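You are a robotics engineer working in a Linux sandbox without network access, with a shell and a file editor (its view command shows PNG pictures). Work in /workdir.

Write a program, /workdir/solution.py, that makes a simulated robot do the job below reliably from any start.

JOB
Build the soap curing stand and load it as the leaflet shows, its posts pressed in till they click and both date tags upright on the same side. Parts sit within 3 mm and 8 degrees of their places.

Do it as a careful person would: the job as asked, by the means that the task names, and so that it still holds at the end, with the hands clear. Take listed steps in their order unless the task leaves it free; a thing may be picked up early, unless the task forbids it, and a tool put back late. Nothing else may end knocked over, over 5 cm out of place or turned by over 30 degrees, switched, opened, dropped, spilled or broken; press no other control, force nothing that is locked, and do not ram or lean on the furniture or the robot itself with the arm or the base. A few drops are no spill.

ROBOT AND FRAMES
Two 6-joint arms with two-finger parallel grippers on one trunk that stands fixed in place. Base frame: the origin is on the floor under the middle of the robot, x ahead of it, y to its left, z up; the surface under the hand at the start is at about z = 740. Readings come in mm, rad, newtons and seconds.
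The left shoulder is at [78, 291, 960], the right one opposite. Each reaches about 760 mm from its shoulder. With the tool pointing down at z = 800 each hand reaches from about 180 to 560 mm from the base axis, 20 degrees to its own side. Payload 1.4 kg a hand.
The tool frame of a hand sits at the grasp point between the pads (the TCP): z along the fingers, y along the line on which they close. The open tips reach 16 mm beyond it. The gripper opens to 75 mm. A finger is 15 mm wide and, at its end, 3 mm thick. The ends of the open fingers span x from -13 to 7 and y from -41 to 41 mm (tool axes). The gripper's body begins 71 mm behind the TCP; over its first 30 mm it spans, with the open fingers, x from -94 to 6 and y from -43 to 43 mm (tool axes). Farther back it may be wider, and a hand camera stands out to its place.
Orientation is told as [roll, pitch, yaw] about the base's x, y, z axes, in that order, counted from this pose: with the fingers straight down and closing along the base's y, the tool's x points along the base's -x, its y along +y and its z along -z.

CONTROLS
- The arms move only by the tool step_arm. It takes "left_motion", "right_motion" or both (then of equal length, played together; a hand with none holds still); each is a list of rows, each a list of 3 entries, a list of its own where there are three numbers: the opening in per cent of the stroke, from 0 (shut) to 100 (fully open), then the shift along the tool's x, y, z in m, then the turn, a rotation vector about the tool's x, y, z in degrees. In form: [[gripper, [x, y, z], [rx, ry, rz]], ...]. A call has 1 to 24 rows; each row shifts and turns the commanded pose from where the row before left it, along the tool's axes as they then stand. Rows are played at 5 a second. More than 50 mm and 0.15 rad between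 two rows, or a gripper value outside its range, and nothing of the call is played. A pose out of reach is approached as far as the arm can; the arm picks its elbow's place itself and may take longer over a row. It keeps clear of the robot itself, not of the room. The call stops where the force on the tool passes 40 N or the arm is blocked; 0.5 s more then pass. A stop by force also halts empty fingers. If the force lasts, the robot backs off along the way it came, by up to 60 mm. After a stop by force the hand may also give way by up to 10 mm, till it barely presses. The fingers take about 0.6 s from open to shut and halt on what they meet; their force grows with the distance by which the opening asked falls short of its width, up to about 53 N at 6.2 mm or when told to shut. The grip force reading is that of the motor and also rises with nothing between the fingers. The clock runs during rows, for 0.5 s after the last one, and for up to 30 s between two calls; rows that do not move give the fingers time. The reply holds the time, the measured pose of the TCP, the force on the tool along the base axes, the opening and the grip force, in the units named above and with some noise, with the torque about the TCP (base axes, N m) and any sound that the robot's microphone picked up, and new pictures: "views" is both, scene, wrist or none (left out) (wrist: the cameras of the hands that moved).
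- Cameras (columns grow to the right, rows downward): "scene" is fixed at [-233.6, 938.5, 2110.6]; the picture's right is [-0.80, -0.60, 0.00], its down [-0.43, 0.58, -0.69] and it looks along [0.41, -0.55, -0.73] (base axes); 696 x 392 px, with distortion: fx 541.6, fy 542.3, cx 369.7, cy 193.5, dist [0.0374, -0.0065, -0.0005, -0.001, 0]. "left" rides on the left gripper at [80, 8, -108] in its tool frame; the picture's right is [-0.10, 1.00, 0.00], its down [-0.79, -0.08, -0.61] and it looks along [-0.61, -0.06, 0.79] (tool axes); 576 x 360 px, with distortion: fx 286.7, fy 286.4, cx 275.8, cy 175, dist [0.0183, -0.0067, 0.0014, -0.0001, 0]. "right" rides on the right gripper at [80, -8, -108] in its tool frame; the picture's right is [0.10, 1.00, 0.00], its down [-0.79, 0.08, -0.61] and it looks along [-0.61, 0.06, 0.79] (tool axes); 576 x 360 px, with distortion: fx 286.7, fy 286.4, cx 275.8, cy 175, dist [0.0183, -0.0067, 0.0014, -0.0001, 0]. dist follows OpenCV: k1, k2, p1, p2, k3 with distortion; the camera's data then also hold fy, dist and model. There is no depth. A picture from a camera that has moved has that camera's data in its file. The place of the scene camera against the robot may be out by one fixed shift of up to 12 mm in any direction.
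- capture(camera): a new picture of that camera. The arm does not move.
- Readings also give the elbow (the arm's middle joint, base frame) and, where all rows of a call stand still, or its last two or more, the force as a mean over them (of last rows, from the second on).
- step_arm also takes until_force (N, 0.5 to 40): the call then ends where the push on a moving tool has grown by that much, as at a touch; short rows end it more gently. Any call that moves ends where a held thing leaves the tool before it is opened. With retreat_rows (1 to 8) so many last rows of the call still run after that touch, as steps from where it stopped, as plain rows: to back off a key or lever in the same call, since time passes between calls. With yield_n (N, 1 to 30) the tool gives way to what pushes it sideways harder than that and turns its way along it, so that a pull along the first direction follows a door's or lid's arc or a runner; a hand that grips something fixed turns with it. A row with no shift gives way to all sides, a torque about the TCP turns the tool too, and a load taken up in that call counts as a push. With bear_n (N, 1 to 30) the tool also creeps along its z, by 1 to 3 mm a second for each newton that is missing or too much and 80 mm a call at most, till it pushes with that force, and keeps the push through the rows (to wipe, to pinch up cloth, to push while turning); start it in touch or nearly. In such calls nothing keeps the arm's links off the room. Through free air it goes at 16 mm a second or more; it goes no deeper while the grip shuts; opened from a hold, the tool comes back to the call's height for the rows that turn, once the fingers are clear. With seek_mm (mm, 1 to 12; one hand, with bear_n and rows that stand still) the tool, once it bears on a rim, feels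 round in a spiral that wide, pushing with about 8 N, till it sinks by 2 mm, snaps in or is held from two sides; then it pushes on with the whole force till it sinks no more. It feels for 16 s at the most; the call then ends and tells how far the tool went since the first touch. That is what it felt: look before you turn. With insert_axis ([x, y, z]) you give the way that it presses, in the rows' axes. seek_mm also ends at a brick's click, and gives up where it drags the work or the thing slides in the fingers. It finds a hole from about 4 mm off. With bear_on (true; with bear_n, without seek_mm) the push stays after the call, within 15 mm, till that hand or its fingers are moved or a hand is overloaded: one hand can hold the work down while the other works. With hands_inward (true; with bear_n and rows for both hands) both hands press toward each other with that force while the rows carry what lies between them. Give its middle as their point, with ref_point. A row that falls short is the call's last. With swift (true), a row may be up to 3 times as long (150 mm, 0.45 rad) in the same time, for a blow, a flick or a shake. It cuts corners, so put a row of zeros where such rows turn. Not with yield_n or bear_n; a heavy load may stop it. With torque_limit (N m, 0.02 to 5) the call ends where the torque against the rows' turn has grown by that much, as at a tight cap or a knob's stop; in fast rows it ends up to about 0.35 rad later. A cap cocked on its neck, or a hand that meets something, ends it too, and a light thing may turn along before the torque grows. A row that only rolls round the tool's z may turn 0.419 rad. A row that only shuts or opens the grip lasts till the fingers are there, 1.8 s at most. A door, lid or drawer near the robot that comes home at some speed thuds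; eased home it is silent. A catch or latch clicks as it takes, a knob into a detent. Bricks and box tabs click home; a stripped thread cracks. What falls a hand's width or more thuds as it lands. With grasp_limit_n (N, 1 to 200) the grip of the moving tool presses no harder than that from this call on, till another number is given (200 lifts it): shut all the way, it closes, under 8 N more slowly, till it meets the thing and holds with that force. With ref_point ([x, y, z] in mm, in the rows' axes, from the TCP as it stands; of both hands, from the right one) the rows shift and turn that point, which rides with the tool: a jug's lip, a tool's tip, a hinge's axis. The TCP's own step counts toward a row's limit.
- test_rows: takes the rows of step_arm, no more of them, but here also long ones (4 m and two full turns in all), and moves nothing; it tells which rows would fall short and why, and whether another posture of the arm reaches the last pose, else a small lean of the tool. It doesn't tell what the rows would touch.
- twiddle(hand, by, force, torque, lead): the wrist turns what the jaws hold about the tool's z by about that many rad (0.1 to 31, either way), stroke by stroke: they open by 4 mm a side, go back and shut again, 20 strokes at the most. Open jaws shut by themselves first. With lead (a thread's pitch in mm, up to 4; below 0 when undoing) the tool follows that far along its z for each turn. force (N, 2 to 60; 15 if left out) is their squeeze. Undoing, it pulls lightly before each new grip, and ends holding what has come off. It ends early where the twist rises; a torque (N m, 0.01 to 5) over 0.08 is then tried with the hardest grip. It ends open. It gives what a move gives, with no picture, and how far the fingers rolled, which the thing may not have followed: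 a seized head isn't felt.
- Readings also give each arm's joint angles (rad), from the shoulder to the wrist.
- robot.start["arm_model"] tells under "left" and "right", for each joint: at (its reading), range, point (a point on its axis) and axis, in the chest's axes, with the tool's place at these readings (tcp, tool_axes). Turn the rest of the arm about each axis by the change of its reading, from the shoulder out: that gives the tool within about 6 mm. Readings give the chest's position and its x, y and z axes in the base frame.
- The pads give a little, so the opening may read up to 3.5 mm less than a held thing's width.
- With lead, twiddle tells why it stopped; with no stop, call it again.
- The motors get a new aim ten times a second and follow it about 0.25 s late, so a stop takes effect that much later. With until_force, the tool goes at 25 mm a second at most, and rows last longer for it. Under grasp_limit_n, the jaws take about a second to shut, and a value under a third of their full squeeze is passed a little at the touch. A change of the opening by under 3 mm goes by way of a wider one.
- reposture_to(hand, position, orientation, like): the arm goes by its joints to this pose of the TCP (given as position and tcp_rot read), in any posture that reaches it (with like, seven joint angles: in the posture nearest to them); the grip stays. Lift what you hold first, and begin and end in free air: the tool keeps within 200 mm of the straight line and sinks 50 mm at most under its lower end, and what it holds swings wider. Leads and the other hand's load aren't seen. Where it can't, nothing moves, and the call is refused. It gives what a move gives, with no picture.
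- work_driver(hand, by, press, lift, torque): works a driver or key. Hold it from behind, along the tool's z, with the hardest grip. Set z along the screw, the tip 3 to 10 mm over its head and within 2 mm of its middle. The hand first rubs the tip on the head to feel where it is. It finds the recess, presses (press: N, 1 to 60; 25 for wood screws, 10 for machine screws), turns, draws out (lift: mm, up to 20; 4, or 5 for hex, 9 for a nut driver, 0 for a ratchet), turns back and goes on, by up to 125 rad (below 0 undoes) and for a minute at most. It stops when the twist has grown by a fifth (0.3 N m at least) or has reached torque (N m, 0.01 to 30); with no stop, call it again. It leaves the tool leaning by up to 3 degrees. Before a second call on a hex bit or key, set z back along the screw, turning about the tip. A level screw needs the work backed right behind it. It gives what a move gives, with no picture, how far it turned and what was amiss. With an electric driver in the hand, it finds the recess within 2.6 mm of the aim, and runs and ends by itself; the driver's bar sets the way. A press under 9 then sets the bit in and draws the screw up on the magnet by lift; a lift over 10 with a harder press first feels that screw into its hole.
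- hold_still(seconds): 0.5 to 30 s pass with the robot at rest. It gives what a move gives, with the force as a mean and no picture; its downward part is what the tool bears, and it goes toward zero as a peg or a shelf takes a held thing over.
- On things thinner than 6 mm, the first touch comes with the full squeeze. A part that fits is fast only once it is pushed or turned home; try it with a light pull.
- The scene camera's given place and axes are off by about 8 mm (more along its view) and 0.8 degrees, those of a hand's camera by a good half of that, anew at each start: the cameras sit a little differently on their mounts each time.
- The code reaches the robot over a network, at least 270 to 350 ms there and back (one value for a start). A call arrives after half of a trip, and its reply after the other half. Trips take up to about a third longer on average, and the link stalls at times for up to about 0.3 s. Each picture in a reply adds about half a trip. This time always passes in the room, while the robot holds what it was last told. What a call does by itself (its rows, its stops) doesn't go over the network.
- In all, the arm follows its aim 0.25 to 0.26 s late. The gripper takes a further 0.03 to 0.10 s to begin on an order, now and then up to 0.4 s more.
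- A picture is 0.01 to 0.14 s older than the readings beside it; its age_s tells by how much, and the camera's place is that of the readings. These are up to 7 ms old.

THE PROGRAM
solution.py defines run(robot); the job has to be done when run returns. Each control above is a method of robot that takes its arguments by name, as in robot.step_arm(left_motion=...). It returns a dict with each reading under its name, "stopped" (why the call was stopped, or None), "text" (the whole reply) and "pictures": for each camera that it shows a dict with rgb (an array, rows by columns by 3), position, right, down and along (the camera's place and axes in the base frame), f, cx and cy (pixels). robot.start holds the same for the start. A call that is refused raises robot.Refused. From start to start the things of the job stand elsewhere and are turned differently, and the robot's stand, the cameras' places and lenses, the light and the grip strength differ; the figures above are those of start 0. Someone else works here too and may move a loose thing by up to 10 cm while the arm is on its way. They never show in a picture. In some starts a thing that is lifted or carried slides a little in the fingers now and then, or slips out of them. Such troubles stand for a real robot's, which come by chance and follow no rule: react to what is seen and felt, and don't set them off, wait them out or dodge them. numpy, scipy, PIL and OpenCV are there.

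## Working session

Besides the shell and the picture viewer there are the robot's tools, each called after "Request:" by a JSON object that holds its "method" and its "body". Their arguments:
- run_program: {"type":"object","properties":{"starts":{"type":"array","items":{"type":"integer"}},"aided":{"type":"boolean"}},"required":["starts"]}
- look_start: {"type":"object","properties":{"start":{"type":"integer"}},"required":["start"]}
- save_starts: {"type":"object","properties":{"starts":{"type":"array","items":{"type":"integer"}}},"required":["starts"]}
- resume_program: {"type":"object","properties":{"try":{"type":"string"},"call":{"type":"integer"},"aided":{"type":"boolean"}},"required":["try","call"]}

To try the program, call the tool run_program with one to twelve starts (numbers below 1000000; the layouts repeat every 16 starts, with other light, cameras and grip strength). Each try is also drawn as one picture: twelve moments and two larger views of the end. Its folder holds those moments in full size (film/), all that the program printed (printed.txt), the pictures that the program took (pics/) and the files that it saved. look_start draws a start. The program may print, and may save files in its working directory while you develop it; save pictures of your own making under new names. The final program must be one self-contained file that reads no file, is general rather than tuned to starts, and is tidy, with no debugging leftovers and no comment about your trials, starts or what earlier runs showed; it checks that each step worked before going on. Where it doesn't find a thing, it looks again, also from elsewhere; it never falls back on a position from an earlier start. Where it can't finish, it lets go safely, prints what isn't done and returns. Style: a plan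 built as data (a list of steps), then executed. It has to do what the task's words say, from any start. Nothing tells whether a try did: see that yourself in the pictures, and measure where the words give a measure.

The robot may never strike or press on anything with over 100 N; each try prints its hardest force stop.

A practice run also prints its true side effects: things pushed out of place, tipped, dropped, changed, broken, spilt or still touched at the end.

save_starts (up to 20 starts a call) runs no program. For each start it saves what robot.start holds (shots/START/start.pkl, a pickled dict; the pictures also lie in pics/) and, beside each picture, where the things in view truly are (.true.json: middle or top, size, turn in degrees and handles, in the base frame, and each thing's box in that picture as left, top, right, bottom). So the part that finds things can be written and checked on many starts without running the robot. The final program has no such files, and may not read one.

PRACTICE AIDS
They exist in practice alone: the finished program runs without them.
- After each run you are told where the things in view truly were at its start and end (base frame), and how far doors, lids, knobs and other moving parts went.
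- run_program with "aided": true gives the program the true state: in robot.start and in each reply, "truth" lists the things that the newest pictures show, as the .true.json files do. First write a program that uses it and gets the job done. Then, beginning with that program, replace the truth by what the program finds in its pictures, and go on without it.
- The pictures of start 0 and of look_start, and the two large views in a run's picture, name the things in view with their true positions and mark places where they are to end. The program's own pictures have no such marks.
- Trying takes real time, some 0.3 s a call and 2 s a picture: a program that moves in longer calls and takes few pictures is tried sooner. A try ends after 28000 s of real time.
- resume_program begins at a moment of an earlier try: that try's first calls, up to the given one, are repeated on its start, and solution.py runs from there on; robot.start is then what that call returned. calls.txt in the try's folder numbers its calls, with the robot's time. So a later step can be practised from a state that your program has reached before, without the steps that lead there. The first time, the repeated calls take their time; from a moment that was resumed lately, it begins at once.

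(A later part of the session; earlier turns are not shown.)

```bash
cd /workdir && cat src/80_job.py src/90_plan.py
```

```text
# ------------------------------------------------------------------------- moving things

SQUEEZE = {"soap": 40, "tag": 40, "post": 50, "deck": 50}
# How exactly a thing has to meet its seat, along its x and y axes, and how deep the seats are.
PLAY = {"soap": (0.8, 0.8), "tag": (0.5, 1.6), "post": (0.6, 0.6), "deck": (1.2, 1.2)}
SEAT_DEPTH, ABOVE_SOAPS = 12.0, 58.0
# Slips in the fingers to look for while less than a share of the edges agrees: down, ahead and round.
SLIPS = ((0.8, range(-10, 26, 5), range(-12, 25, 6), (0,)),
         (0.6, (-10, 0, 10, 20), (-24, -12, 0, 12, 24), range(-48, 49, 12)))
# Upright forces in N that are more than the joints' friction.
TOUCH_FORCE, JAM_FORCE, DRAG_FORCE = 4.5, 11.0, 16.0
# So many moves may be made without a further part coming into its place.
PATIENCE = 14


class Handling:
    """One move: takes a thing and leaves it in its seat, or on the table."""

    def __init__(self, scene, move):
        self.scene, self.move, self.arm, self.thing = scene, move, move.arm, move.thing
        self.target, self.anchor, self.depth = move.target, move.arm.hold, SEAT_DEPTH
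        self.between_soaps = bool(move.seat) and move.thing.kind == "tag"
        if move.seat:
            self.tray = scene.trays[move.seat.tray]
            self.in_tray = inverse(self.tray.pose) @ move.target
            self.depth -= self.in_tray[2, 3] - move.seat.offset[2]

    def carry_out(self):
        """The deck hides the base once it is held, so the base is sighted before."""
        if self.move.grasp.width == 0:
            self.drag()
            return
        if self.thing.kind == "deck" and self.move.seat and not self.arm.load:
            self.scene.go(self.arm, shift(LIFT * Z) @ self.target @ self.move.grasp.pose)
            self.aim(self.arm.look())
        if self.arm.load or self.take():
            self.scene.go(self.arm, self.lookout())
            if self.move.seat:
                self.insert()
            else:
                self.lower()
            self.leave()

    def grasp_pose(self):
        return swung(self.thing, self.move.askew) @ self.move.grasp.pose

    def widest_opening(self):
        """The fingers open wider than they must where there is room."""
        least, obstacles = opening_for(self.move.grasp.width, self.move.askew), self.scene.obstacles(self.thing)
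        joints = self.arm.solve(approach_poses(self.grasp_pose())[:3])[0]
        gaps = [obstacles.clearance(self.arm, joints, hand_balls(min(STROKE, least + more))).min() for more in (0, 6, 12)]
        return min(STROKE, least + 6 * sum(gap > min(7, gaps[0] - 0.1) for gap in gaps[1:]))

    def approach(self, pose):
        """Moves gently to a pose. The joints' friction may stop the move, but not twice at one spot."""
        arm = self.arm
        for part in (1, 1, 0.7, 0.7, 0.7):
            before = arm.pose
            stopped = arm.slide(before @ twist(part * difference(before, pose)), pace=5, until_force=18)
            if apart(arm.pose, pose)[0] < 4:
                return
            if arm.force[2] > TOUCH_FORCE or stopped and apart(before, arm.pose)[0] < 3:
                break
        arm.slide(backed(arm.pose, RETREAT), pace=8)
        raise Trouble(f"the fingers met something at the {self.thing.name}")

    def bear_down(self, depths, force):
        """Aims the fingers deeper and deeper below the grasp, till they are borne with a force."""
        for depth in depths:
            if self.arm.slide(shift(-depth * Z) @ self.grasp_pose(), pace=3, onward=True) or self.arm.force[2] > force:
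                break

    def take(self):
        """Grips the thing and lifts it. Returns False if it stands otherwise than the move was planned for."""
        arm, thing, grasp, planned = self.arm, self.thing, self.move.grasp, self.thing.pose
        arm.opening = self.widest_opening()
        self.scene.go(arm, backed(self.grasp_pose(), BACK_OFF))
        self.scene.confirm(arm.look(), thing)
        distance, angle = apart(planned, thing.pose)
        if distance > 9 or angle > 8:
            return False
        if arm.opening - grasp.width < 9:
            self.approach(backed(self.grasp_pose(), 34))
            self.scene.confirm(arm.look(), thing)
            arm.settle(backed(self.grasp_pose(), 30), 16 * Z, 0.7)
        if thing.kind == "tag" and grasp.width > 6:
            self.approach(shift(6 * Z) @ self.grasp_pose())
            arm.slide(shift(3 * Z) @ self.grasp_pose())
            self.bear_down((0, 3, 6, 9), TOUCH_FORCE + 2)
            astray = np.zeros(6)
        else:
            self.approach(self.grasp_pose())
            astray = difference(self.grasp_pose(), arm.pose) * (1, 0, 1, 0, 1, 0)
        arm.grip(0, SQUEEZE[thing.kind])
        if not max(0.8, grasp.width - 4.5) < arm.width < grasp.width + 3:
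            self.give_up_grip("was not gripped well")
        self.anchor = inverse(grasp.pose @ twist(astray))
        arm.load, arm.hold, arm.span = thing, self.anchor, arm.width
        thing.seat, thing.vouched, thing.has_lain = None, False, thing.has_lain or thing.pose[2, 2] < 0.8
        self.lift()
        return True

    def lift(self):
        """Lifts the gripped thing. If it is jammed where it stands, it is let go for a new grip."""
        arm, thing, rest = self.arm, self.thing, self.arm.pose
        arm.slide(shift(LIFT * Z) @ rest, pace=7)
        if arm.force[2] < -JAM_FORCE and (thing.kind == "tag" or thing.has_lain or not thing.failures):
            arm.load = None
            arm.slide(rest, pace=4, onward=True)
            self.give_up_grip("is jammed")

    def give_up_grip(self, reason):
        self.arm.grip(opening_for(self.move.grasp.width, self.move.askew))
        self.arm.slide(backed(self.arm.pose, BACK_OFF), pace=10)
        self.scene.mislay(self.thing)
        raise Trouble(f"the {self.thing.name} {reason}")

    def sight_load(self, picture):
        """Finds how the thing sits in the fingers, in which it may have slid or swung. A soap seldom swings."""
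        arm, thing, tool = self.arm, self.thing, picture.tool
        model, held = Thing(thing.kind, thing.colour, None, gripped=True), tool @ self.anchor
        prior, reaches = spread((2, 0.5, 2), (1, 2, 1), tool[:3, :3]), (8, 6, 4, 3, 2, 2)
        near = [other for other in self.scene.others(thing) if other.kind in TRAY_TOP or other.seat]
        ahead = unit(np.cross(tool[:3, 1], Z))

        def worth(fit):
            model.pose, (distance, angle) = fit.pose, apart(held, fit.pose)
            change = np.clip(2 * distance + angle - 4, 0, 10) + 0.4 * distance + 0.8 * angle
            change += 3 * np.clip(angle - 4, 0, 8) * (thing.kind == "soap")
            agreed = fit.support / (max(fit.samples, 0.6 * first.samples) + 10) * (fit.samples > 22)
            return 130 * agreed + 40 * filling([picture], model, near) - change

        fit = first = fit_edges([picture], model, held, prior, reaches, near)
        in_view = fit.samples > 22
        for enough, *slips in SLIPS:
            if in_view and share(fit) < enough - 0.2 * (thing.kind == "deck"):
                starts = [shift(side * ahead - drop * Z) @ tool @ turn(Y, swing) @ self.anchor
                          for drop, side, swing in itertools.product(*slips)]
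                fit = max([fit] + [fit_edges([picture], model, start, prior, reaches, near) for start in starts], key=worth)
        if in_view and share(fit) > 0.36:
            if max(apart(held, fit.pose)) > 3:
                fit = fit_edges([picture], model, fit.pose, prior, reaches[2:], near)
                self.anchor = inverse(tool) @ fit.pose
            arm.hold = inverse(tool) @ fit.pose
        thing.pose = tool @ arm.hold
        return fit

    def aim(self, picture):
        """Finds the seat as this picture has it, if it shows enough of the tray."""
        seen = self.scene.sight_tray(picture, self.tray, self.target @ inverse(self.in_tray))
        if seen is not None:
            lengthwise = self.scene.soaps_astray(picture, self.tray, seen) if self.between_soaps else 0
            self.target = seen @ shift(lengthwise * Y) @ self.in_tray
        return seen is not None

    def sight(self):
        """Looks at load and seat. A tag's corners only show from above the soaps."""
        picture = self.arm.look()
        self.thing.pose = picture.tool @ self.arm.hold
        if not self.between_soaps or self.height() > ABOVE_SOAPS - 14:
            self.sight_load(picture)
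        if self.move.seat and self.thing.kind != "deck":
            self.aim(picture)

    def tool_at(self, height, offset=(0, 0)):
        """The tool's pose when the thing is so high above its target."""
        return shift(np.r_[offset, height]) @ self.target @ inverse(self.arm.hold)

    def height(self):
        return (self.arm.pose @ self.arm.hold)[2, 3] - self.target[2, 3]

    def aside(self):
        return norm((self.arm.pose @ self.arm.hold - self.target)[:2, 3])

    def sink(self, height):
        """Moves straight down or up to a height. Returns how far the thing stays above it."""
        arm = self.arm
        aimed = (arm.aim @ arm.hold)[2, 3] - self.target[2, 3]
        arm.slide(shift((height - aimed) * Z) @ arm.aim, pace=3.5, onward=True)
        return self.height() - height

    def lookout(self):
        """The tool's pose for the first look. Above the soaps it is drawn in a little if the arm is at its limit."""
        if not self.between_soaps:
            return self.tool_at(LIFT)
        room = self.arm.solve(self.tool_at(ABOVE_SOAPS))[1]
        return self.tool_at(ABOVE_SOAPS, (np.clip(room - 14, -10, 0), 0))

    def check_room(self):
        """Makes sure that the hand can still bring the thing to its target, as it now holds it."""
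        joints, room = self.arm.solve(np.array([self.tool_at(0), self.tool_at(LIFT)]))
        gap = self.scene.obstacles(self.thing).clearance(self.arm, joints, hand_balls(self.arm.width)).min()
        if room.min() < -6 or gap < -3:
            self.sink(max(LIFT, self.height()))
            raise Trouble(f"the {self.thing.name} has moved too far in the fingers")

    def line_up(self):
        """Brings the thing upright above its target, however it has come to sit in the fingers."""
        if self.between_soaps:
            if self.height() < ABOVE_SOAPS - 14:
                self.arm.slide(self.lookout(), pace=6)
            self.sight()
            self.check_room()
            self.arm.settle(shift(-4 * Z) @ self.lookout(), self.foot(), 1.5)
            self.arm.slide(self.tool_at(LIFT), pace=5)
        for _ in range(3):
            self.sight()
            distance, angle = apart(self.tool_at(self.height()), self.arm.pose)
            if distance < 6 and angle < 4:
                return
            self.check_room()
            if self.height() < LIFT - 10:
                self.sink(LIFT)
            self.arm.slide(self.tool_at(LIFT - 4), pace=6)

    def foot(self):
        """The lowest point of the held thing, in the tool frame."""
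        return carry(self.arm.hold, -FOOT[self.thing.kind] * self.target[2, :3])

    def insert(self):
        """Lowers the thing into its seat. Where it meets the rim, it looks again and tries beside."""
        arm, thing, play = self.arm, self.thing, PLAY[self.thing.kind]
        self.line_up()
        for attempt in range(11 if thing.kind == "soap" else 18):
            offset = self.target[:2, :2] @ (spokes(8)[attempt * 3 % 8, :2] * play) * max(0, attempt - 1) ** 0.5
            arm.settle(self.tool_at(self.depth + 3.5, offset), self.foot(), np.mean(play))
            if self.push_home():
                self.check_click()
                return
            self.sink(self.depth + 4)
            if attempt % 4 == 3 or max(apart(self.tool_at(self.height(), offset), arm.pose)) > 6:
                self.sink(LIFT)
                self.line_up()
        self.sink(LIFT)
        raise Trouble(f"the {thing.name} does not go into its place")

    def push_home(self):
        """Lowers the thing by steps. Where it stays behind, a look tells the rim from the seat.

        A post has to click, or to stand the hardest push at its full depth.
        """
        arm, post = self.arm, self.thing.kind == "post"
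        arm.heard, lag = "", 2.8 + max(0, 3 - arm.solve(arm.pose)[1] / 10)
        for height in self.depth - np.array((5, 10, 15, 21, 27) if post else (5, 10, 15, 19)):
            self.sink(height)
            if post and "snap" in arm.heard:
                return True
            borne = arm.force[2] > TOUCH_FORCE or height < self.depth - 5
            if borne and self.height() > max(height, 0) + lag:
                self.sight()
                if self.height() > (0.55 if self.between_soaps else 0.7) * self.depth or post and self.aside() > 5:
                    return False
            if height < 0 and self.height() < 3.6 and self.is_deep() and not post:
                break
        if not post:
            self.sight()
        elif self.aside() > 4 or arm.force[2] < TOUCH_FORCE:
            return False
        return self.is_deep() and apart(self.target, arm.pose @ arm.hold)[1] < 6

    def is_deep(self):
        """Whether the thing is well below the rim of its seat. A tag seems the deeper the harder it is pressed."""
        give = max(0, self.arm.force[2]) / 4 * self.between_soaps
        return self.height() < min(4, self.depth - 3.5 - give)

    def check_click(self):
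        """A post that has lain and goes in without a click is the wrong way up. It is drawn out again."""
        arm, thing = self.arm, self.thing
        if thing.kind == "post" and thing.has_lain and "snap" not in arm.heard:
            self.sink(LIFT)
            arm.hold = arm.hold @ turn(X, 180)
            raise Trouble("the post gives no click")
        self.scene.pressed.add(self.move.seat)

    def lower(self):
        """Lowers the thing till the table bears it."""
        self.line_up()
        for height in (3, -3, -7, -11):
            if self.sink(height) > 2.5 and height < 0:
                break

    def leave(self):
        """Lets go, backs off and checks that the thing stands as it should."""
        arm, thing, seat = self.arm, self.thing, self.move.seat
        if (arm.pose - arm.aim)[2, 3] > 4.5:
            self.sink(self.height() - 2)
        astray = (arm.pose @ arm.hold - self.target)[:3, 3] * (1, 1, 0)
        thing.pose, thing.seat, arm.load = shift(astray) @ self.target, seat, None
        if seat:
            self.scene.snap(thing, seat)
            self.target = self.target @ inverse(self.in_tray) @ inverse(self.tray.pose) @ thing.pose
            self.in_tray = inverse(self.tray.pose) @ thing.pose
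        arm.grip(release_for(self.move.grasp.width))
        arm.slide(backed(arm.pose, RETREAT), pace=8)
        picture = arm.look()
        if not seat:
            self.scene.confirm(picture, thing)
            return
        if thing.kind != "deck":
            self.aim(picture)
        fit = fit_edges([picture], thing, self.target, spread(2, 2), (6, 4, 3, 2, 2), self.scene.others(thing))
        if share(fit) < 0.45 or not self.scene.sits(Thing(thing.kind, thing.colour, fit.pose), seat, self.target):
            self.scene.inspect([thing])
        self.tray.vouched = False
        if not thing.seat:
            raise Trouble(f"the {thing.name} does not sit in its place")

    def drag(self):
        """Presses the fingertips on the thing and draws it along. What stands or leans falls over by that."""
        arm, thing = self.arm, self.thing
        way = shift(self.target[:3, 3] - thing.position)
        arm.opening = 0
        self.scene.go(arm, backed(self.grasp_pose(), BACK_OFF))
        self.scene.confirm(arm.look(), thing)
        self.approach(shift(8 * Z) @ self.grasp_pose())
        self.bear_down((4, 8, 12, 17, 23), DRAG_FORCE)
        arm.slide(way @ arm.aim, pace=4, onward=True)
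        arm.slide(shift(LIFT * Z) @ arm.pose, pace=8)
        thing.pose, thing.failures, thing.vouched, thing.drags = way @ thing.pose, [], False, thing.drags + 1
        self.scene.mislay(thing)


class Job:
    """Works through the steps of a plan."""

    def __init__(self, robot, plan):
        self.scene = Scene(robot, [seat for step in plan for seat in step.seats])
        self.troubles = (Trouble, robot.Refused)

    def open_seats(self, *steps):
        """The empty seats of the first of these steps that has any."""
        for step in steps:
            seats = [seat for seat in step.seats if all(thing.seat != seat for thing in self.scene.things)]
            if seats:
                return seats
        return []

    def planner(self, thing, without=(), grazing=False):
        others = [other for other in self.scene.others(thing) if other not in without]
        return Planner(self.scene.arms, self.scene.table, thing, others, grazing)

    def next_move(self, seats):
        """Shares the loose things out among the seats and chooses the move to make first."""
        scene, pairs, direct = self.scene, [], {}
        for arm in scene.arms:
            if arm.load:
                return self.onward_move(arm, seats)
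        for kind, colour in sorted({seat[:2] for seat in seats}):
            own = [seat for seat in seats if seat[:2] == (kind, colour)]
            loose = [thing for thing in scene.things if (thing.kind, thing.colour, thing.seat) == (kind, colour, None)]
            for thing in loose:
                planner = self.planner(thing)
                for seat in own:
                    move = planner.move_to(seat, scene.seat_pose(seat), scene.active, True)
                    far = 8 + norm(thing.position - scene.seat_pose(seat)[:3, 3]) / 300
                    direct[thing, seat] = (move.cost if move else far), move
            pairs += min((list(zip(things, own)) for things in itertools.permutations(loose, len(own))),
                         key=lambda share_out: sum(direct[pair][0] for pair in share_out))
        # Far posts go in first, since near ones would be in the way.
        pairs.sort(key=lambda pair: direct[pair][0] - (pair[1].kind == "post") * scene.seat_pose(pair[1])[0, 3] / 25)
        for thing, seat in pairs:
            cost, move = direct[thing, seat]
            if cost > REGRASP_COST:
                move = self.planner(thing).move_to(seat, scene.seat_pose(seat), scene.active, False)
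            if len(thing.failures) > 3:
                move = self.planner(thing).drag_nearer() or move
            if move:
                return move
        for thing, seat in pairs:
            move = self.clearing_move(thing, seat) or self.planner(thing).drag_nearer()
            if move is None or move.thing.drags > 1:
                move = self.planner(thing, grazing=True).move_to(seat, scene.seat_pose(seat), scene.active, False) or move
            if move:
                return move
        scene.inspect([pairs[0][0]])
        raise Trouble(f"the {pairs[0][0].name} can't be taken")

    def onward_move(self, arm, seats):
        """A move for a thing that is still held: to a seat, or else to the table for a new grip."""
        scene, thing = self.scene, arm.load
        thing.pose = arm.pose @ arm.hold
        planner = self.planner(thing)
        move = cheapest(planner.move_to(seat, scene.seat_pose(seat), arm, True)
                        for seat in seats if seat[:2] == (thing.kind, thing.colour))
        if move is None or thing.kind == "soap" or thing.kind == "deck" and len(thing.failures) % 2 == 0:
            move = planner.move_aside() or move or planner.move_aside(anyhow=True)
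        if move is None:
            raise Trouble(f"there is no place for the {thing.name}")
        return move

    def clearing_move(self, thing, seat):
        """A move that takes away a loose soap which leaves the thing or the hand no room."""
        scene = self.scene
        loose = [other for other in scene.others(thing) if other.kind == "soap" and not other.seat]
        move = self.planner(thing, loose).move_to(seat, scene.seat_pose(seat), scene.active, False)
        if move:
            tools = approach_poses(np.array([swung(thing, move.askew), move.target]) @ move.grasp.pose)
            joints = move.arm.solve(tools.reshape(-1, 4, 4))[0]
            balls = hand_balls(opening_for(move.grasp.width, move.askew))
            places = [thing.position, move.target[:3, 3]]
            for other in loose:
                gap = min(Obstacles([other]).clearance(move.arm, joints, balls).min(),
                          Obstacles([other]).gaps(carry(move.target, surface_points(thing))).min())
                aside = self.planner(other).move_aside(places + [other.position]) if gap < 3 else None
                if aside:
                    return aside
        return None

    def make(self, move):
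        """Makes a move, and notes how the hand stood if it fails."""
        try:
            Handling(self.scene, move).carry_out()
        except Dropped:
            raise
        except self.troubles:
            move.thing.failures.append((move.arm, move.arm.pose))
            raise

    def attempt(self, action, *arguments):
        """The result of an action, or False if something went wrong in it."""
        try:
            return action(*arguments)
        except self.troubles as trouble:
            print(f"Trying again: {trouble}")
            if isinstance(trouble, Dropped):
                self.scene.mislay(trouble.thing)
            return False

    def survey(self):
        self.scene.survey()
        return True

    def insist(self, action):
        """Tries an action a few times. Returns whether it has worked."""
        return any(self.attempt(action) for _ in range(4))

    def advance(self, steps):
        """Makes the next move for these steps. With none left, returns whether all is seen to be well."""
        scene = self.scene
        scene.find_lost()
        if self.open_seats(*steps):
            self.make(self.next_move(self.open_seats(*steps)))
            return False
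        scene.inspect([thing for thing in scene.things if thing.seat in steps[-1].seats])
        return not self.open_seats(*steps)

    def work_off(self, steps):
        """Fills the seats of the last step, and any of the steps before that have come empty."""
        most, tries = 0, 0
        while not self.attempt(self.advance, steps):
            seated = sum(bool(thing.seat) for thing in self.scene.things)
            most, tries = max(most, seated), 0 if seated > most else tries + 1
            if tries > PATIENCE:
                raise Hopeless("too many tries have failed")

    def withdraw(self):
        """Sets down what a hand may still hold, and takes the hands out of the way."""
        for arm in self.scene.arms:
            if arm.load:
                self.make(self.onward_move(arm, []))
        self.scene.park(self.scene.active)
        return True


# ------------------------------------------------------------------------------ the plan

Step = namedtuple("Step", "title seats")


def pockets(tray, *colours):
    """A tray's six pockets from left to right, as seen from the side with the slot."""
    height = TRAY_TOP[tray] - POCKET_DEPTH + SOAP_HALF[2]
    return [Seat("soap", colour, tray, (0, y, height)) for colour, y in zip(colours, POCKETS_Y)]


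def slot(tray, colour):
    return [Seat("tag", colour, tray, (SLOT_X, 0, TRAY_TOP[tray] - SLOT_DEPTH + TAG_HALF[2]))]


PLAN = [
    Step("stand the lower soaps in the base",
         pockets("base", "charcoal", "clay", "charcoal", "clay", "charcoal", "clay")),
    Step("put the blue tag into the base", slot("base", "blue")),
    Step("press the four posts in till they click",
         [Seat("post", "wood", "base", (x, y, PLATE_TOP["base"] + POST_BODY / 2)) for x, y in HOLES.values()]),
    Step("set the deck on the posts, its slot above that of the base",
         [Seat("deck", "wood", "base", (0, 0, PLATE_TOP["base"] + POST_BODY))]),
    Step("stand the upper soaps in the deck",
         pockets("deck", "rose", "honey", "rose", "honey", "rose", "honey")),
    Step("put the orange tag into the deck", slot("deck", "orange")),
]


def run(robot):
    job = Job(robot, PLAN)
    try:
        if not job.insist(job.survey):
            raise Hopeless("the table could not be surveyed")
        for count in range(len(PLAN)):
            job.work_off(PLAN[:count + 1])
    except Hopeless as reason:
        print(f"Stopped: {reason}")
        print("Not done:", "; ".join(step.title for step in PLAN if job.open_seats(step)))
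    job.insist(job.withdraw)
```

```bash
cd /workdir && cat src/45_search.py src/50_room.py
```

```text
# ------------------------------------------------------------- the table and what is on it
# Lengths on the table count from the place that is meant for the base.

TABLE_X, TABLE_Y, MAT_X, MAT_Y = (-257, 282), 600, (-222, 62), 436
SILL_Y, SILL_Z = 527, (200, 290)
# So much is free of the counter that adjoins the table on the left.
COUNTER = 100
LEAFLET_FOOT, LEAFLET_LEAN, LEAFLET_HALF = 82, 30, np.array([2.0, 210.0, 150.0])
# The table's colour, in the terms of COLOURS.
TABLE_TINT = (0.1, 0.125)
PLATFORM = (shift((35, 0, 860)), (120, 428, 30))


def best_shift(pictures, borders, direction, shifts):
    """The shift at which pictures get darker across borders, each given as points and a step."""
    light = np.vstack([points - step for points, step in borders]) + shifts[:, None, None] * direction
    dark = np.vstack([points + step for points, step in borders]) + shifts[:, None, None] * direction
    total = np.zeros(len(shifts))
    for picture in pictures:
        pixels = picture.project(light), picture.project(dark)
        fall = np.log(picture.colours(pixels[0])[..., 2] + 6) - np.log(picture.colours(pixels[1])[..., 2] + 6)
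        total += (fall.clip(-0.5, 0.5) * picture.sees(light, pixels[0]) * picture.sees(dark, pixels[1])).sum(1)
    return shifts[total.argmax()] * direction


class Table:
    """Where the table with its mat, the walls, the window sill and the leaflet are."""

    def __init__(self, pictures, base):
        def line(start, end):
            return self.origin + np.linspace(start, end, 20)

        self.origin = np.r_[base.position[:2], TABLE_Z]
        shifts = np.arange(-160, 161, 2.0)
        self.origin += best_shift(pictures, [(line((x, -450, 0), (x, 450, 0)), 4 * np.sign(x) * X)
                                             for x in TABLE_X], X, shifts)
        self.origin += best_shift(pictures, [(line((-200, y, z), (50, y, z)), 4 * side * Y) for y, z, side in
                                             ((-TABLE_Y, 0, -1), (-MAT_Y, 6, 1), (MAT_Y, 6, -1))], Y, shifts)
        board = shift(self.origin + LEAFLET_FOOT * X) @ turn(Y, LEAFLET_LEAN) @ shift(LEAFLET_HALF[2] * Z)
        sides = [(carry(board, np.linspace((0, side, 0), (0, side, 0.9), 20) * LEAFLET_HALF), 5 * side * Y)
                 for side in (-1, 1)]
        board = shift(best_shift(pictures, sides, Y, shifts)) @ board
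        self.leaflet = (board @ shift(40 * X), LEAFLET_HALF + (40, 3, 3))
        self.holders = []
        self.fixtures = [self.block(TABLE_X, (-900, 2000), (-60, -5)), self.block(MAT_X, (-MAT_Y, MAT_Y), (-50, 1)),
                         self.leaflet,
                         self.block((TABLE_X[1], 600), (-900, 2000), (0, 900)),
                         self.block((-900, 600), (-900, -TABLE_Y), (0, 900)),
                         self.block((-900, 600), (-900, -SILL_Y), SILL_Z),
                         self.block(TABLE_X, (TABLE_Y + COUNTER, 2000), (0, 80)),
                         PLATFORM]

    def block(self, *ranges):
        ranges = np.array(ranges, float)
        return shift(self.origin + ranges.mean(1)), np.diff(ranges)[:, 0] / 2

    def inside(self, points, xs, half_width):
        """How far points lie inside a rectangle on the table."""
        x, y = np.moveaxis((points - self.origin)[..., :2], -1, 0)
        return np.minimum(np.minimum(x - xs[0], xs[1] - x), half_width - abs(y))

    def ground(self, points):
        return np.where(self.inside(points, MAT_X, MAT_Y) > 0, MAT_Z, TABLE_Z)

    def grid(self, cell, height):
        return floor_plan(self.origin[:2] + (TABLE_X[0], -TABLE_Y), (540, 2 * TABLE_Y), cell, height).reshape(-1, 3)

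    def white_balance(self, pictures):
        """The gains of red, green and blue that give the bare table its colour in one camera's pictures."""
        points, logs = self.grid(10, TABLE_Z), []
        bare = (self.inside(points, MAT_X, MAT_Y) < -25) & (self.inside(points, TABLE_X, TABLE_Y) > 25)
        points = points[bare & ((abs(points - self.leaflet[0][:3, 3])[:, 1] > 240) | (points[:, 0] < self.origin[0]))]
        for picture in pictures:
            pixels = picture.project(points)
            logs.append(np.log(picture.colours(pixels[None])[0] + 6)[picture.sees(points, pixels)])
        red, green, blue = np.vstack(logs).T
        return np.exp([TABLE_TINT[0] - np.median(red - green), 0, np.median(green - blue) - TABLE_TINT[1]])


# The ways in which a thing can rest: its turn, the height of its middle and the yaws that differ.
STANCES = {"soap": [(np.eye(4), 25, 180), (turn(X, 90), 11, 180), (turn(Y, 90), 35, 180)],
           "tag": [(np.eye(4), 20, 180), (turn(Y, 90), 1.5, 90)],
           "post": [(np.eye(4), 56, 1), (turn(Y, 90), 9, 360)],
           "base": [(np.eye(4), 0, 180)], "deck": [(np.eye(4), 0, 180)]}
# The ways in which it can lean on something after a fall.
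LEANING = {"soap": [(turn(X, 30), 27, 360), (turn(X, 60), 22, 360), (turn(Y, 30), 39, 360), (turn(Y, 60), 42, 360)],
           "tag": [(turn(Y, 30), 18, 360), (turn(Y, 60), 11, 360)],
           "post": [(turn(Y, tilt), 5 + 50 * abs(np.cos(np.radians(tilt))), 360) for tilt in (25, 50, 70, 110, 130, 155)]}
# The share of its edges by which a thing is surely known.
SURE = {"soap": 0.52, "tag": 0.44, "post": 0.42, "base": 0.4, "deck": 0.45}
CELL, POST_PITCH = np.array([5.0, 5.0, 10.0]), 52.0


class Search:
    """Finds things by the colours that several pictures agree on in a grid of space.

    With counter, the search goes on beyond the table's end. Only soaps stand out from its wood.
    """

    def __init__(self, pictures, table, centre, radius, top=850, counter=False):
        self.pictures, self.table = pictures, table
        low = np.maximum(centre[:2] - radius, table.origin[:2] + (TABLE_X[0], -TABLE_Y))
        high = np.minimum(centre[:2] + radius, table.origin[:2] + (TABLE_X[1], TABLE_Y + (COUNTER if counter else -20)))
        self.grid = np.moveaxis(np.mgrid[low[0]:high[0]:CELL[0], low[1]:high[1]:CELL[1],
                                         TABLE_Z + 6:top:CELL[2]], 0, -1).astype(np.float32)
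        self.votes = np.zeros((len(COLOURS),) + self.grid.shape[:3], np.float32)
        for picture in pictures:
            labels = picture.labels(self.grid)
            weight = np.minimum(1, (380 / norm(self.grid - picture.pose[:3, 3])) ** 3)
            for number, votes in enumerate(self.votes):
                votes += weight * (labels == number)

    def occupancy(self, colour, others):
        """How surely each cell outside the known things is filled with a colour."""
        own, grey = self.votes[list(COLOURS).index(colour)], self.votes[GREY]
        if colour == "wood":
            own = own + 0.7 * self.votes[list(COLOURS).index("orange")]
        filled = own / (own + 2 * grey + 0.4 * (self.votes.sum(0) - own - grey) + 0.2)
        some = filled > 0.05
        known = Obstacles(others, [self.table.leaflet] + self.table.holders)
        filled[some] *= known.gaps(self.grid[some], far=6.0) > 4
        return filled

    def guesses(self, filled, boxes, stances):
        """For each stance and yaw of a shape: its pose, its height, and the best score and layer by place."""
        corners = np.array(list(itertools.product((-1, 0, 1), repeat=3)))
        inner = [centre + corners * np.maximum(half - 5, 0) for centre, half in boxes]
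        outer = np.vstack([(points + corners * 14)[abs(corners).sum(1) % 3 > 0] for points in inner])
        reach = norm(outer).max()
        pad = np.ceil(reach / CELL).astype(int)
        padded = np.pad(filled, np.c_[pad, pad])

        def mean(points):
            cells = np.unique((points / CELL).round().astype(int), axis=0) + pad
            return sum(padded[x:, y:, z:][tuple(slice(n) for n in filled.shape)] for x, y, z in cells) / len(cells)

        for stance, height, yaws in stances:
            lift = self.grid[..., 2] - self.table.ground(self.grid) - height
            unlikely = np.clip((abs(lift) - 5) / 40, 0, 0.25) + 9 * (lift < -6)
            for yaw in range(0, yaws, 5 if reach > 80 else 15):
                pose = turn(Z, yaw) @ stance
                around = carry(pose, outer)
                score = mean(carry(pose, np.vstack(inner))) - 0.7 * mean(around[around[:, 2] > -height]) - unlikely
                yield pose, height, score.max(2), score.argmax(2)

    def find_posts(self, others):
        """The four posts that stand in a row, and the bar that holds them."""
        places = POST_PITCH * np.array([-1.5, -0.5, 0.5, 1.5])[:, None] * Y
        boxes = [(place, SHAPES["post"].boxes[0][1]) for place in places]
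        pose, height, score, _ = max(self.guesses(self.occupancy("wood", others), boxes, [(np.eye(4), 56, 180)]),
                                     key=lambda guess: guess[2].max())
        middle = self.grid[np.unravel_index(score.argmax(), score.shape)][0].astype(float)
        pose = shift(np.r_[middle[:2], MAT_Z + height]) @ pose
        posts = [Thing("post", "wood", shift(place)) for place in carry(pose, places)]
        for post in posts + posts:
            post.pose = refit(self.pictures, post, spread((4, 4, 0.5), 0.3), (7, 5, 3, 2), others + posts).pose
        row = posts[-1].position - posts[0].position
        bar = level(np.mean([post.position for post in posts], 0) - (height - 7) * Z, heading(row))
        return (posts, (bar, np.array([112.0, 20.0, 7.0]))) if score.max() > 0.3 else ([], None)

    def is_likely(self, thing, fit, others, fallen):
        """Whether the edges and the colour of a find agree with the pictures, and there is room for it."""
        core = carry(thing.pose, np.array(list(itertools.product((-0.55, 0, 0.55), repeat=3))) * thing.shape.boxes[0][1])
        sunk = -2 if thing.kind == "post" else 3
        gaps = [Obstacles([other]).gaps(core).min() + sunk * (other.kind in TRAY_TOP) for other in others]
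        if min(gaps + [Obstacles([], [PLATFORM]).gaps(core).min()]) < 0 or fit.samples < 60:
            return False
        if fallen and thing.kind in LEANING:
            return (share(fit) > SURE[thing.kind] and seen_twice(self.pictures, thing, others)
                    and filling(self.pictures, thing, others) > SURE[thing.kind] + 0.1)
        return share(fit) > 0.3

    def best_of(self, thing, starts, prior, others):
        """Moves a thing to the best of the fits from several starting poses, and returns that."""
        fits = []
        for thing.pose in starts:
            fits.append(refit(self.pictures, thing, prior, (9, 6, 4, 3, 2), others))
        for _ in range(2):
            thing.pose = max(fits, key=merit).pose
            fits.append(refit(self.pictures, thing, prior, (6, 4, 3, 2), others))
        thing.pose = max(fits, key=merit).pose
        return max(fits, key=merit)

    def find(self, kind, colour, count, others, fallen, hints=()):
        """Up to count things of a kind and colour that are not among the others.

        hints are lists of poses to try before those that the colours point to.
        """
        stances, prior = STANCES[kind][:1 if kind == "tag" else None], spread((12, 12, 3), (5, 5, 20))
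        if fallen and kind in LEANING:
            stances, prior = STANCES[kind] + LEANING[kind], spread((12, 12, 6), (12, 12, 20))
        guesses = self.guesses(self.occupancy(colour, others), SHAPES[kind].boxes[:1], stances)
        poses, heights, scores, layers = (np.array(part) for part in zip(*guesses))
        floor, found = self.grid[:, :, 0], []

        def peaks():
            for _ in range(count + 3):
                if scores.max() > 0.12:
                    distance = norm(floor - floor[np.unravel_index(scores.max(0).argmax(), floor.shape[:2])])
                    local = np.where(distance < 25, scores, -9).reshape(len(poses), -1)
                    scores[:, distance < 18] = -9
                    yield [start(k, local[k].argmax()) for k in np.argsort(-local.max(1))[:30 if fallen else 8]]

        def start(k, number):
            cell = np.unravel_index(number, floor.shape[:2])
            position = self.grid[cell][layers[k][cell]].astype(float)
            resting = self.table.ground(position) + heights[k]
            return shift(np.r_[position[:2], resting if position[2] < resting + 9 else position[2]]) @ poses[k]

        for starts in itertools.chain(hints, peaks()):
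            thing = Thing(kind, colour, None)
            fit = self.best_of(thing, starts, prior, others)
            if self.is_likely(thing, fit, others + [other for _, other in found], fallen):
                if kind in ("tag", "post") and thing.pose[2, 2] < 0.95:
                    thing.pose = (print_up if kind == "tag" else foot_down)(self.pictures, thing, others)
                found.append((fit, thing))
                scores[:, thing.covers(floor, 12)] = -9
            if sum(share(fit) > 0.6 for fit, _ in found) >= count:
                break
        return [thing for _, thing in sorted(found, key=lambda entry: -share(entry[0]))[:count]]


def print_up(pictures, tag, others):
    """A tag's pose, turned so that the print is in its upper half."""
    face, ink = np.moveaxis(np.mgrid[0:1, -17:18, -17:18], 0, -1)[0].astype(float), 0.1 * Z
    points = carry(tag.pose, face)
    for picture in pictures:
        pixels = picture.project(points)
        slant = abs(unit(picture.pose[:3, 3] - tag.position) @ tag.pose[:3, 0])
        if slant > 0.4 and picture.sees(points, pixels).all() and not behind(picture, points[::17, ::17].reshape(-1, 3), others).any():
            light = np.log(picture.colours(pixels).sum(-1) + 18)
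            strokes = cv2.morphologyEx(light, cv2.MORPH_BLACKHAT, np.ones((7, 7), np.uint8))
            ink = ink + (strokes[..., None] * face).sum((0, 1))
    return tag.pose @ max((turn(X, angle) for angle in (0, 90, 180, 270)), key=lambda turned: turned[:3, 2] @ ink)


def foot_down(pictures, post, others):
    """A post's pose, turned so that its blunt and its pointed peg are where the pictures show them."""
    fits = [fit_edges(pictures, post, post.pose @ turn(X, angle), spread(3, 3), (3, 2, 2), others) for angle in (0, 180)]
    return max(fits, key=merit).pose


def refit(pictures, thing, prior, reaches, others):
    """Fits a thing from its last known pose, in the pictures that show it best."""
    def worth(picture):
        points = carry(thing.pose, thing.shape.edges[::7, :3])
        return picture.sees(points, picture.project(points)).mean() / norm(thing.position - picture.pose[:3, 3])

    near = [other for other in others if other is not thing and
            (other.kind in TRAY_TOP or norm(other.position - thing.position) < 160)]
    return fit_edges(sorted(pictures, key=worth)[-6:], thing, thing.pose, prior, reaches, near)
# ------------------------------------------------------------------------- keeping clear

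def hand_balls(opening):
    """The hand as balls (x, y, z, radius) in the tool frame."""
    body = [(x, y, z, 13) for x in np.linspace(-83, -4, 5) for y in (-33, -11, 11, 33) for z in (-76, -96)]
    motor = [(-44, 0, -122, 42), (-44, 0, -160, 42)]
    camera = [(87, 0, -117, 22)] + [(x, 0, -112, 10) for x in (18, 36, 54)]
    fingers = finger_points(opening)
    return np.vstack([np.c_[fingers, np.zeros(len(fingers))], body, motor, camera])


def surface_points(thing, spacing=14):
    """Points over the boxes of a thing, in its own frame."""
    points = []
    for centre, half in thing.shape.boxes:
        grid = np.array(list(itertools.product(*(np.linspace(-1, 1, 2 + int(2 * h / spacing)) for h in half))))
        points.append(centre + half * grid[abs(grid).max(1) == 1])
    return np.vstack(points)


class Obstacles:
    """Boxes to keep clear of. With grazing, the hand may brush the things."""

    def __init__(self, things, fixtures=(), grazing=False):
        self.things, self.grazing = things, grazing
        boxes = [(thing.pose @ shift(centre), np.maximum(half - 4 * grazing, 1))
                 for thing in things for centre, half in thing.shape.boxes]
        poses, halves = zip(*(boxes + list(fixtures)))
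        self.poses, self.halves = np.array(poses), np.array(halves, float)
        self.extent = (abs(self.poses[:, :3, :3]) @ self.halves[..., None])[..., 0]

    def gaps(self, points, radii=0.0, far=40.0):
        """How far each ball stays from the nearest box, up to far."""
        gaps = np.full(points.shape[:-1], far)
        radii = np.broadcast_to(radii, gaps.shape)
        cloud, centres = points.reshape(-1, 3), self.poses[:, :3, 3]
        away = np.maximum(cloud.min(0, initial=1e9) - centres, centres - cloud.max(0, initial=-1e9)) - self.extent
        some = away.max(1) < far + radii.max(initial=0)
        for pose, half, extent in zip(self.poses[some], self.halves[some], self.extent[some]):
            near = (abs(points - pose[:3, 3]) - extent).max(-1) < far + radii
            if near.any():
                beyond = abs((points[near] - pose[:3, 3]) @ pose[:3, :3]) - half
                gap = norm(np.maximum(beyond, 0)) + np.minimum(beyond.max(1), 0) - radii[near]
                gaps[near] = np.minimum(gaps[near], gap)
        return gaps

    def clearance(self, arm, joints, balls, far=12.0):
        """The smallest gap of the hand, wrist and forearm for each row of joint readings."""
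        tools = arm.true(joints)
        points = balls[:, :3] @ np.swapaxes(tools[:, :3, :3], 1, 2) + tools[:, None, :3, 3]
        elbow, end, wrist = np.split(arm.chain.links(arm.true_joints(joints)), 3, axis=1)
        forearm = end + (elbow - end) * np.array([[0], [0.25], [0.5], [0.75], [1]])
        motor = wrist + 58 * unit(np.cross(wrist - end, np.cross(Z, wrist - arm.chain.shoulder)))
        radii = np.r_[balls[:, 3], [45] * 5, 38]
        return self.gaps(np.concatenate([points, forearm, motor], 1), radii, far).min(1)


def raised(arm, joints, height, pull):
    """Joints that take the tool up to a height and nearer to the shoulder, as far as they can."""
    pose = arm.chain.forward(joints)
    inward = unit((arm.chain.shoulder - pose[:3, 3]) * (1, 1, 0))
    joints = arm.chain.solve(shift(max(0, height - pose[2, 3]) * Z + pull * inward) @ pose)[0]
    joints = joints + max(0, FOREARM_BEND + 0.45 - joints[2]) * np.array([0, -0.5, 1, -0.5, 0, 0])
    return np.clip(joints, JOINT_LOW + 0.07, JOINT_HIGH - 0.07)


def eased(arm, corners, pace):
    """Joint readings along the corners, in rows that start and end gently, and the way gone.

    A nearly stretched arm goes slowly, since its elbow swings far for a short step.
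    """
    fine = np.vstack([np.linspace(a, b, 30) for a, b in zip(corners, corners[1:])])
    poses = arm.chain.forward(fine)
    turned = np.linalg.norm(np.diff(poses[:, :3, :3], axis=0), axis=(1, 2)) * 215
    gone = np.r_[0, np.cumsum(np.maximum(norm(np.diff(poses[:, :3, 3], axis=0)), turned))]
    paces = np.minimum(pace, np.minimum(12 + gone, 6 + 0.5 * (gone[-1] - gone)))
    paces, marks = np.minimum(paces, 7 + 0.5 * arm.chain.solve(poses)[1]), [0.0]
    while marks[-1] < gone[-1] or len(marks) == 1:
        marks.append(min(gone[-1], marks[-1] + np.interp(marks[-1], gone, paces)))
    return np.stack([np.interp(marks, gone, column) for column in fine.T], 1), np.array(marks)


def route(arm, goal, obstacles, margin):
    """The lowest way to the goal joints that keeps the hand and its load clear of things.

    A load goes by the highest way only if that is much freer than the others.
    """
    balls = hand_balls(max(arm.width, arm.opening))
    if arm.load:
        points = carry(arm.hold, surface_points(arm.load))
        balls = np.vstack([balls, np.c_[points, np.zeros(len(points))]])
    best = None
    for height, pull in ((0, 0), (880, 0), (920, 0), (960, 0), (960, 70), (985, 30), (1010, 0), (1010, 70), (1070, 100)):
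        vias = [raised(arm, end, height, pull) for end in (arm.joints, goal)] if height else []
        way, gone = eased(arm, [arm.joints] + vias + [goal], 32 if arm.load else 40)
        gaps = obstacles.clearance(arm, np.vstack([way, (way[1:] + way[:-1]) / 2]), balls, margin + 2.0)
        gone = np.r_[gone, (gone[1:] + gone[:-1]) / 2]
        wanted = np.minimum(gaps[0] + 0.15 * gone, gaps[len(way) - 1] + 0.15 * (gone.max() - gone)) - 2
        lack = (np.minimum(wanted, margin) - gaps).max() + 4 * bool(arm.load and height > 1010)
        if best is None or lack < best[0]:
            best = lack, way[1:], gaps.min() - min(gaps[0], gaps[len(way) - 1], 4)
        if lack <= 0:
            break
    if best[2] < -3:
        raise Trouble("no free way")
    return best[1]
```

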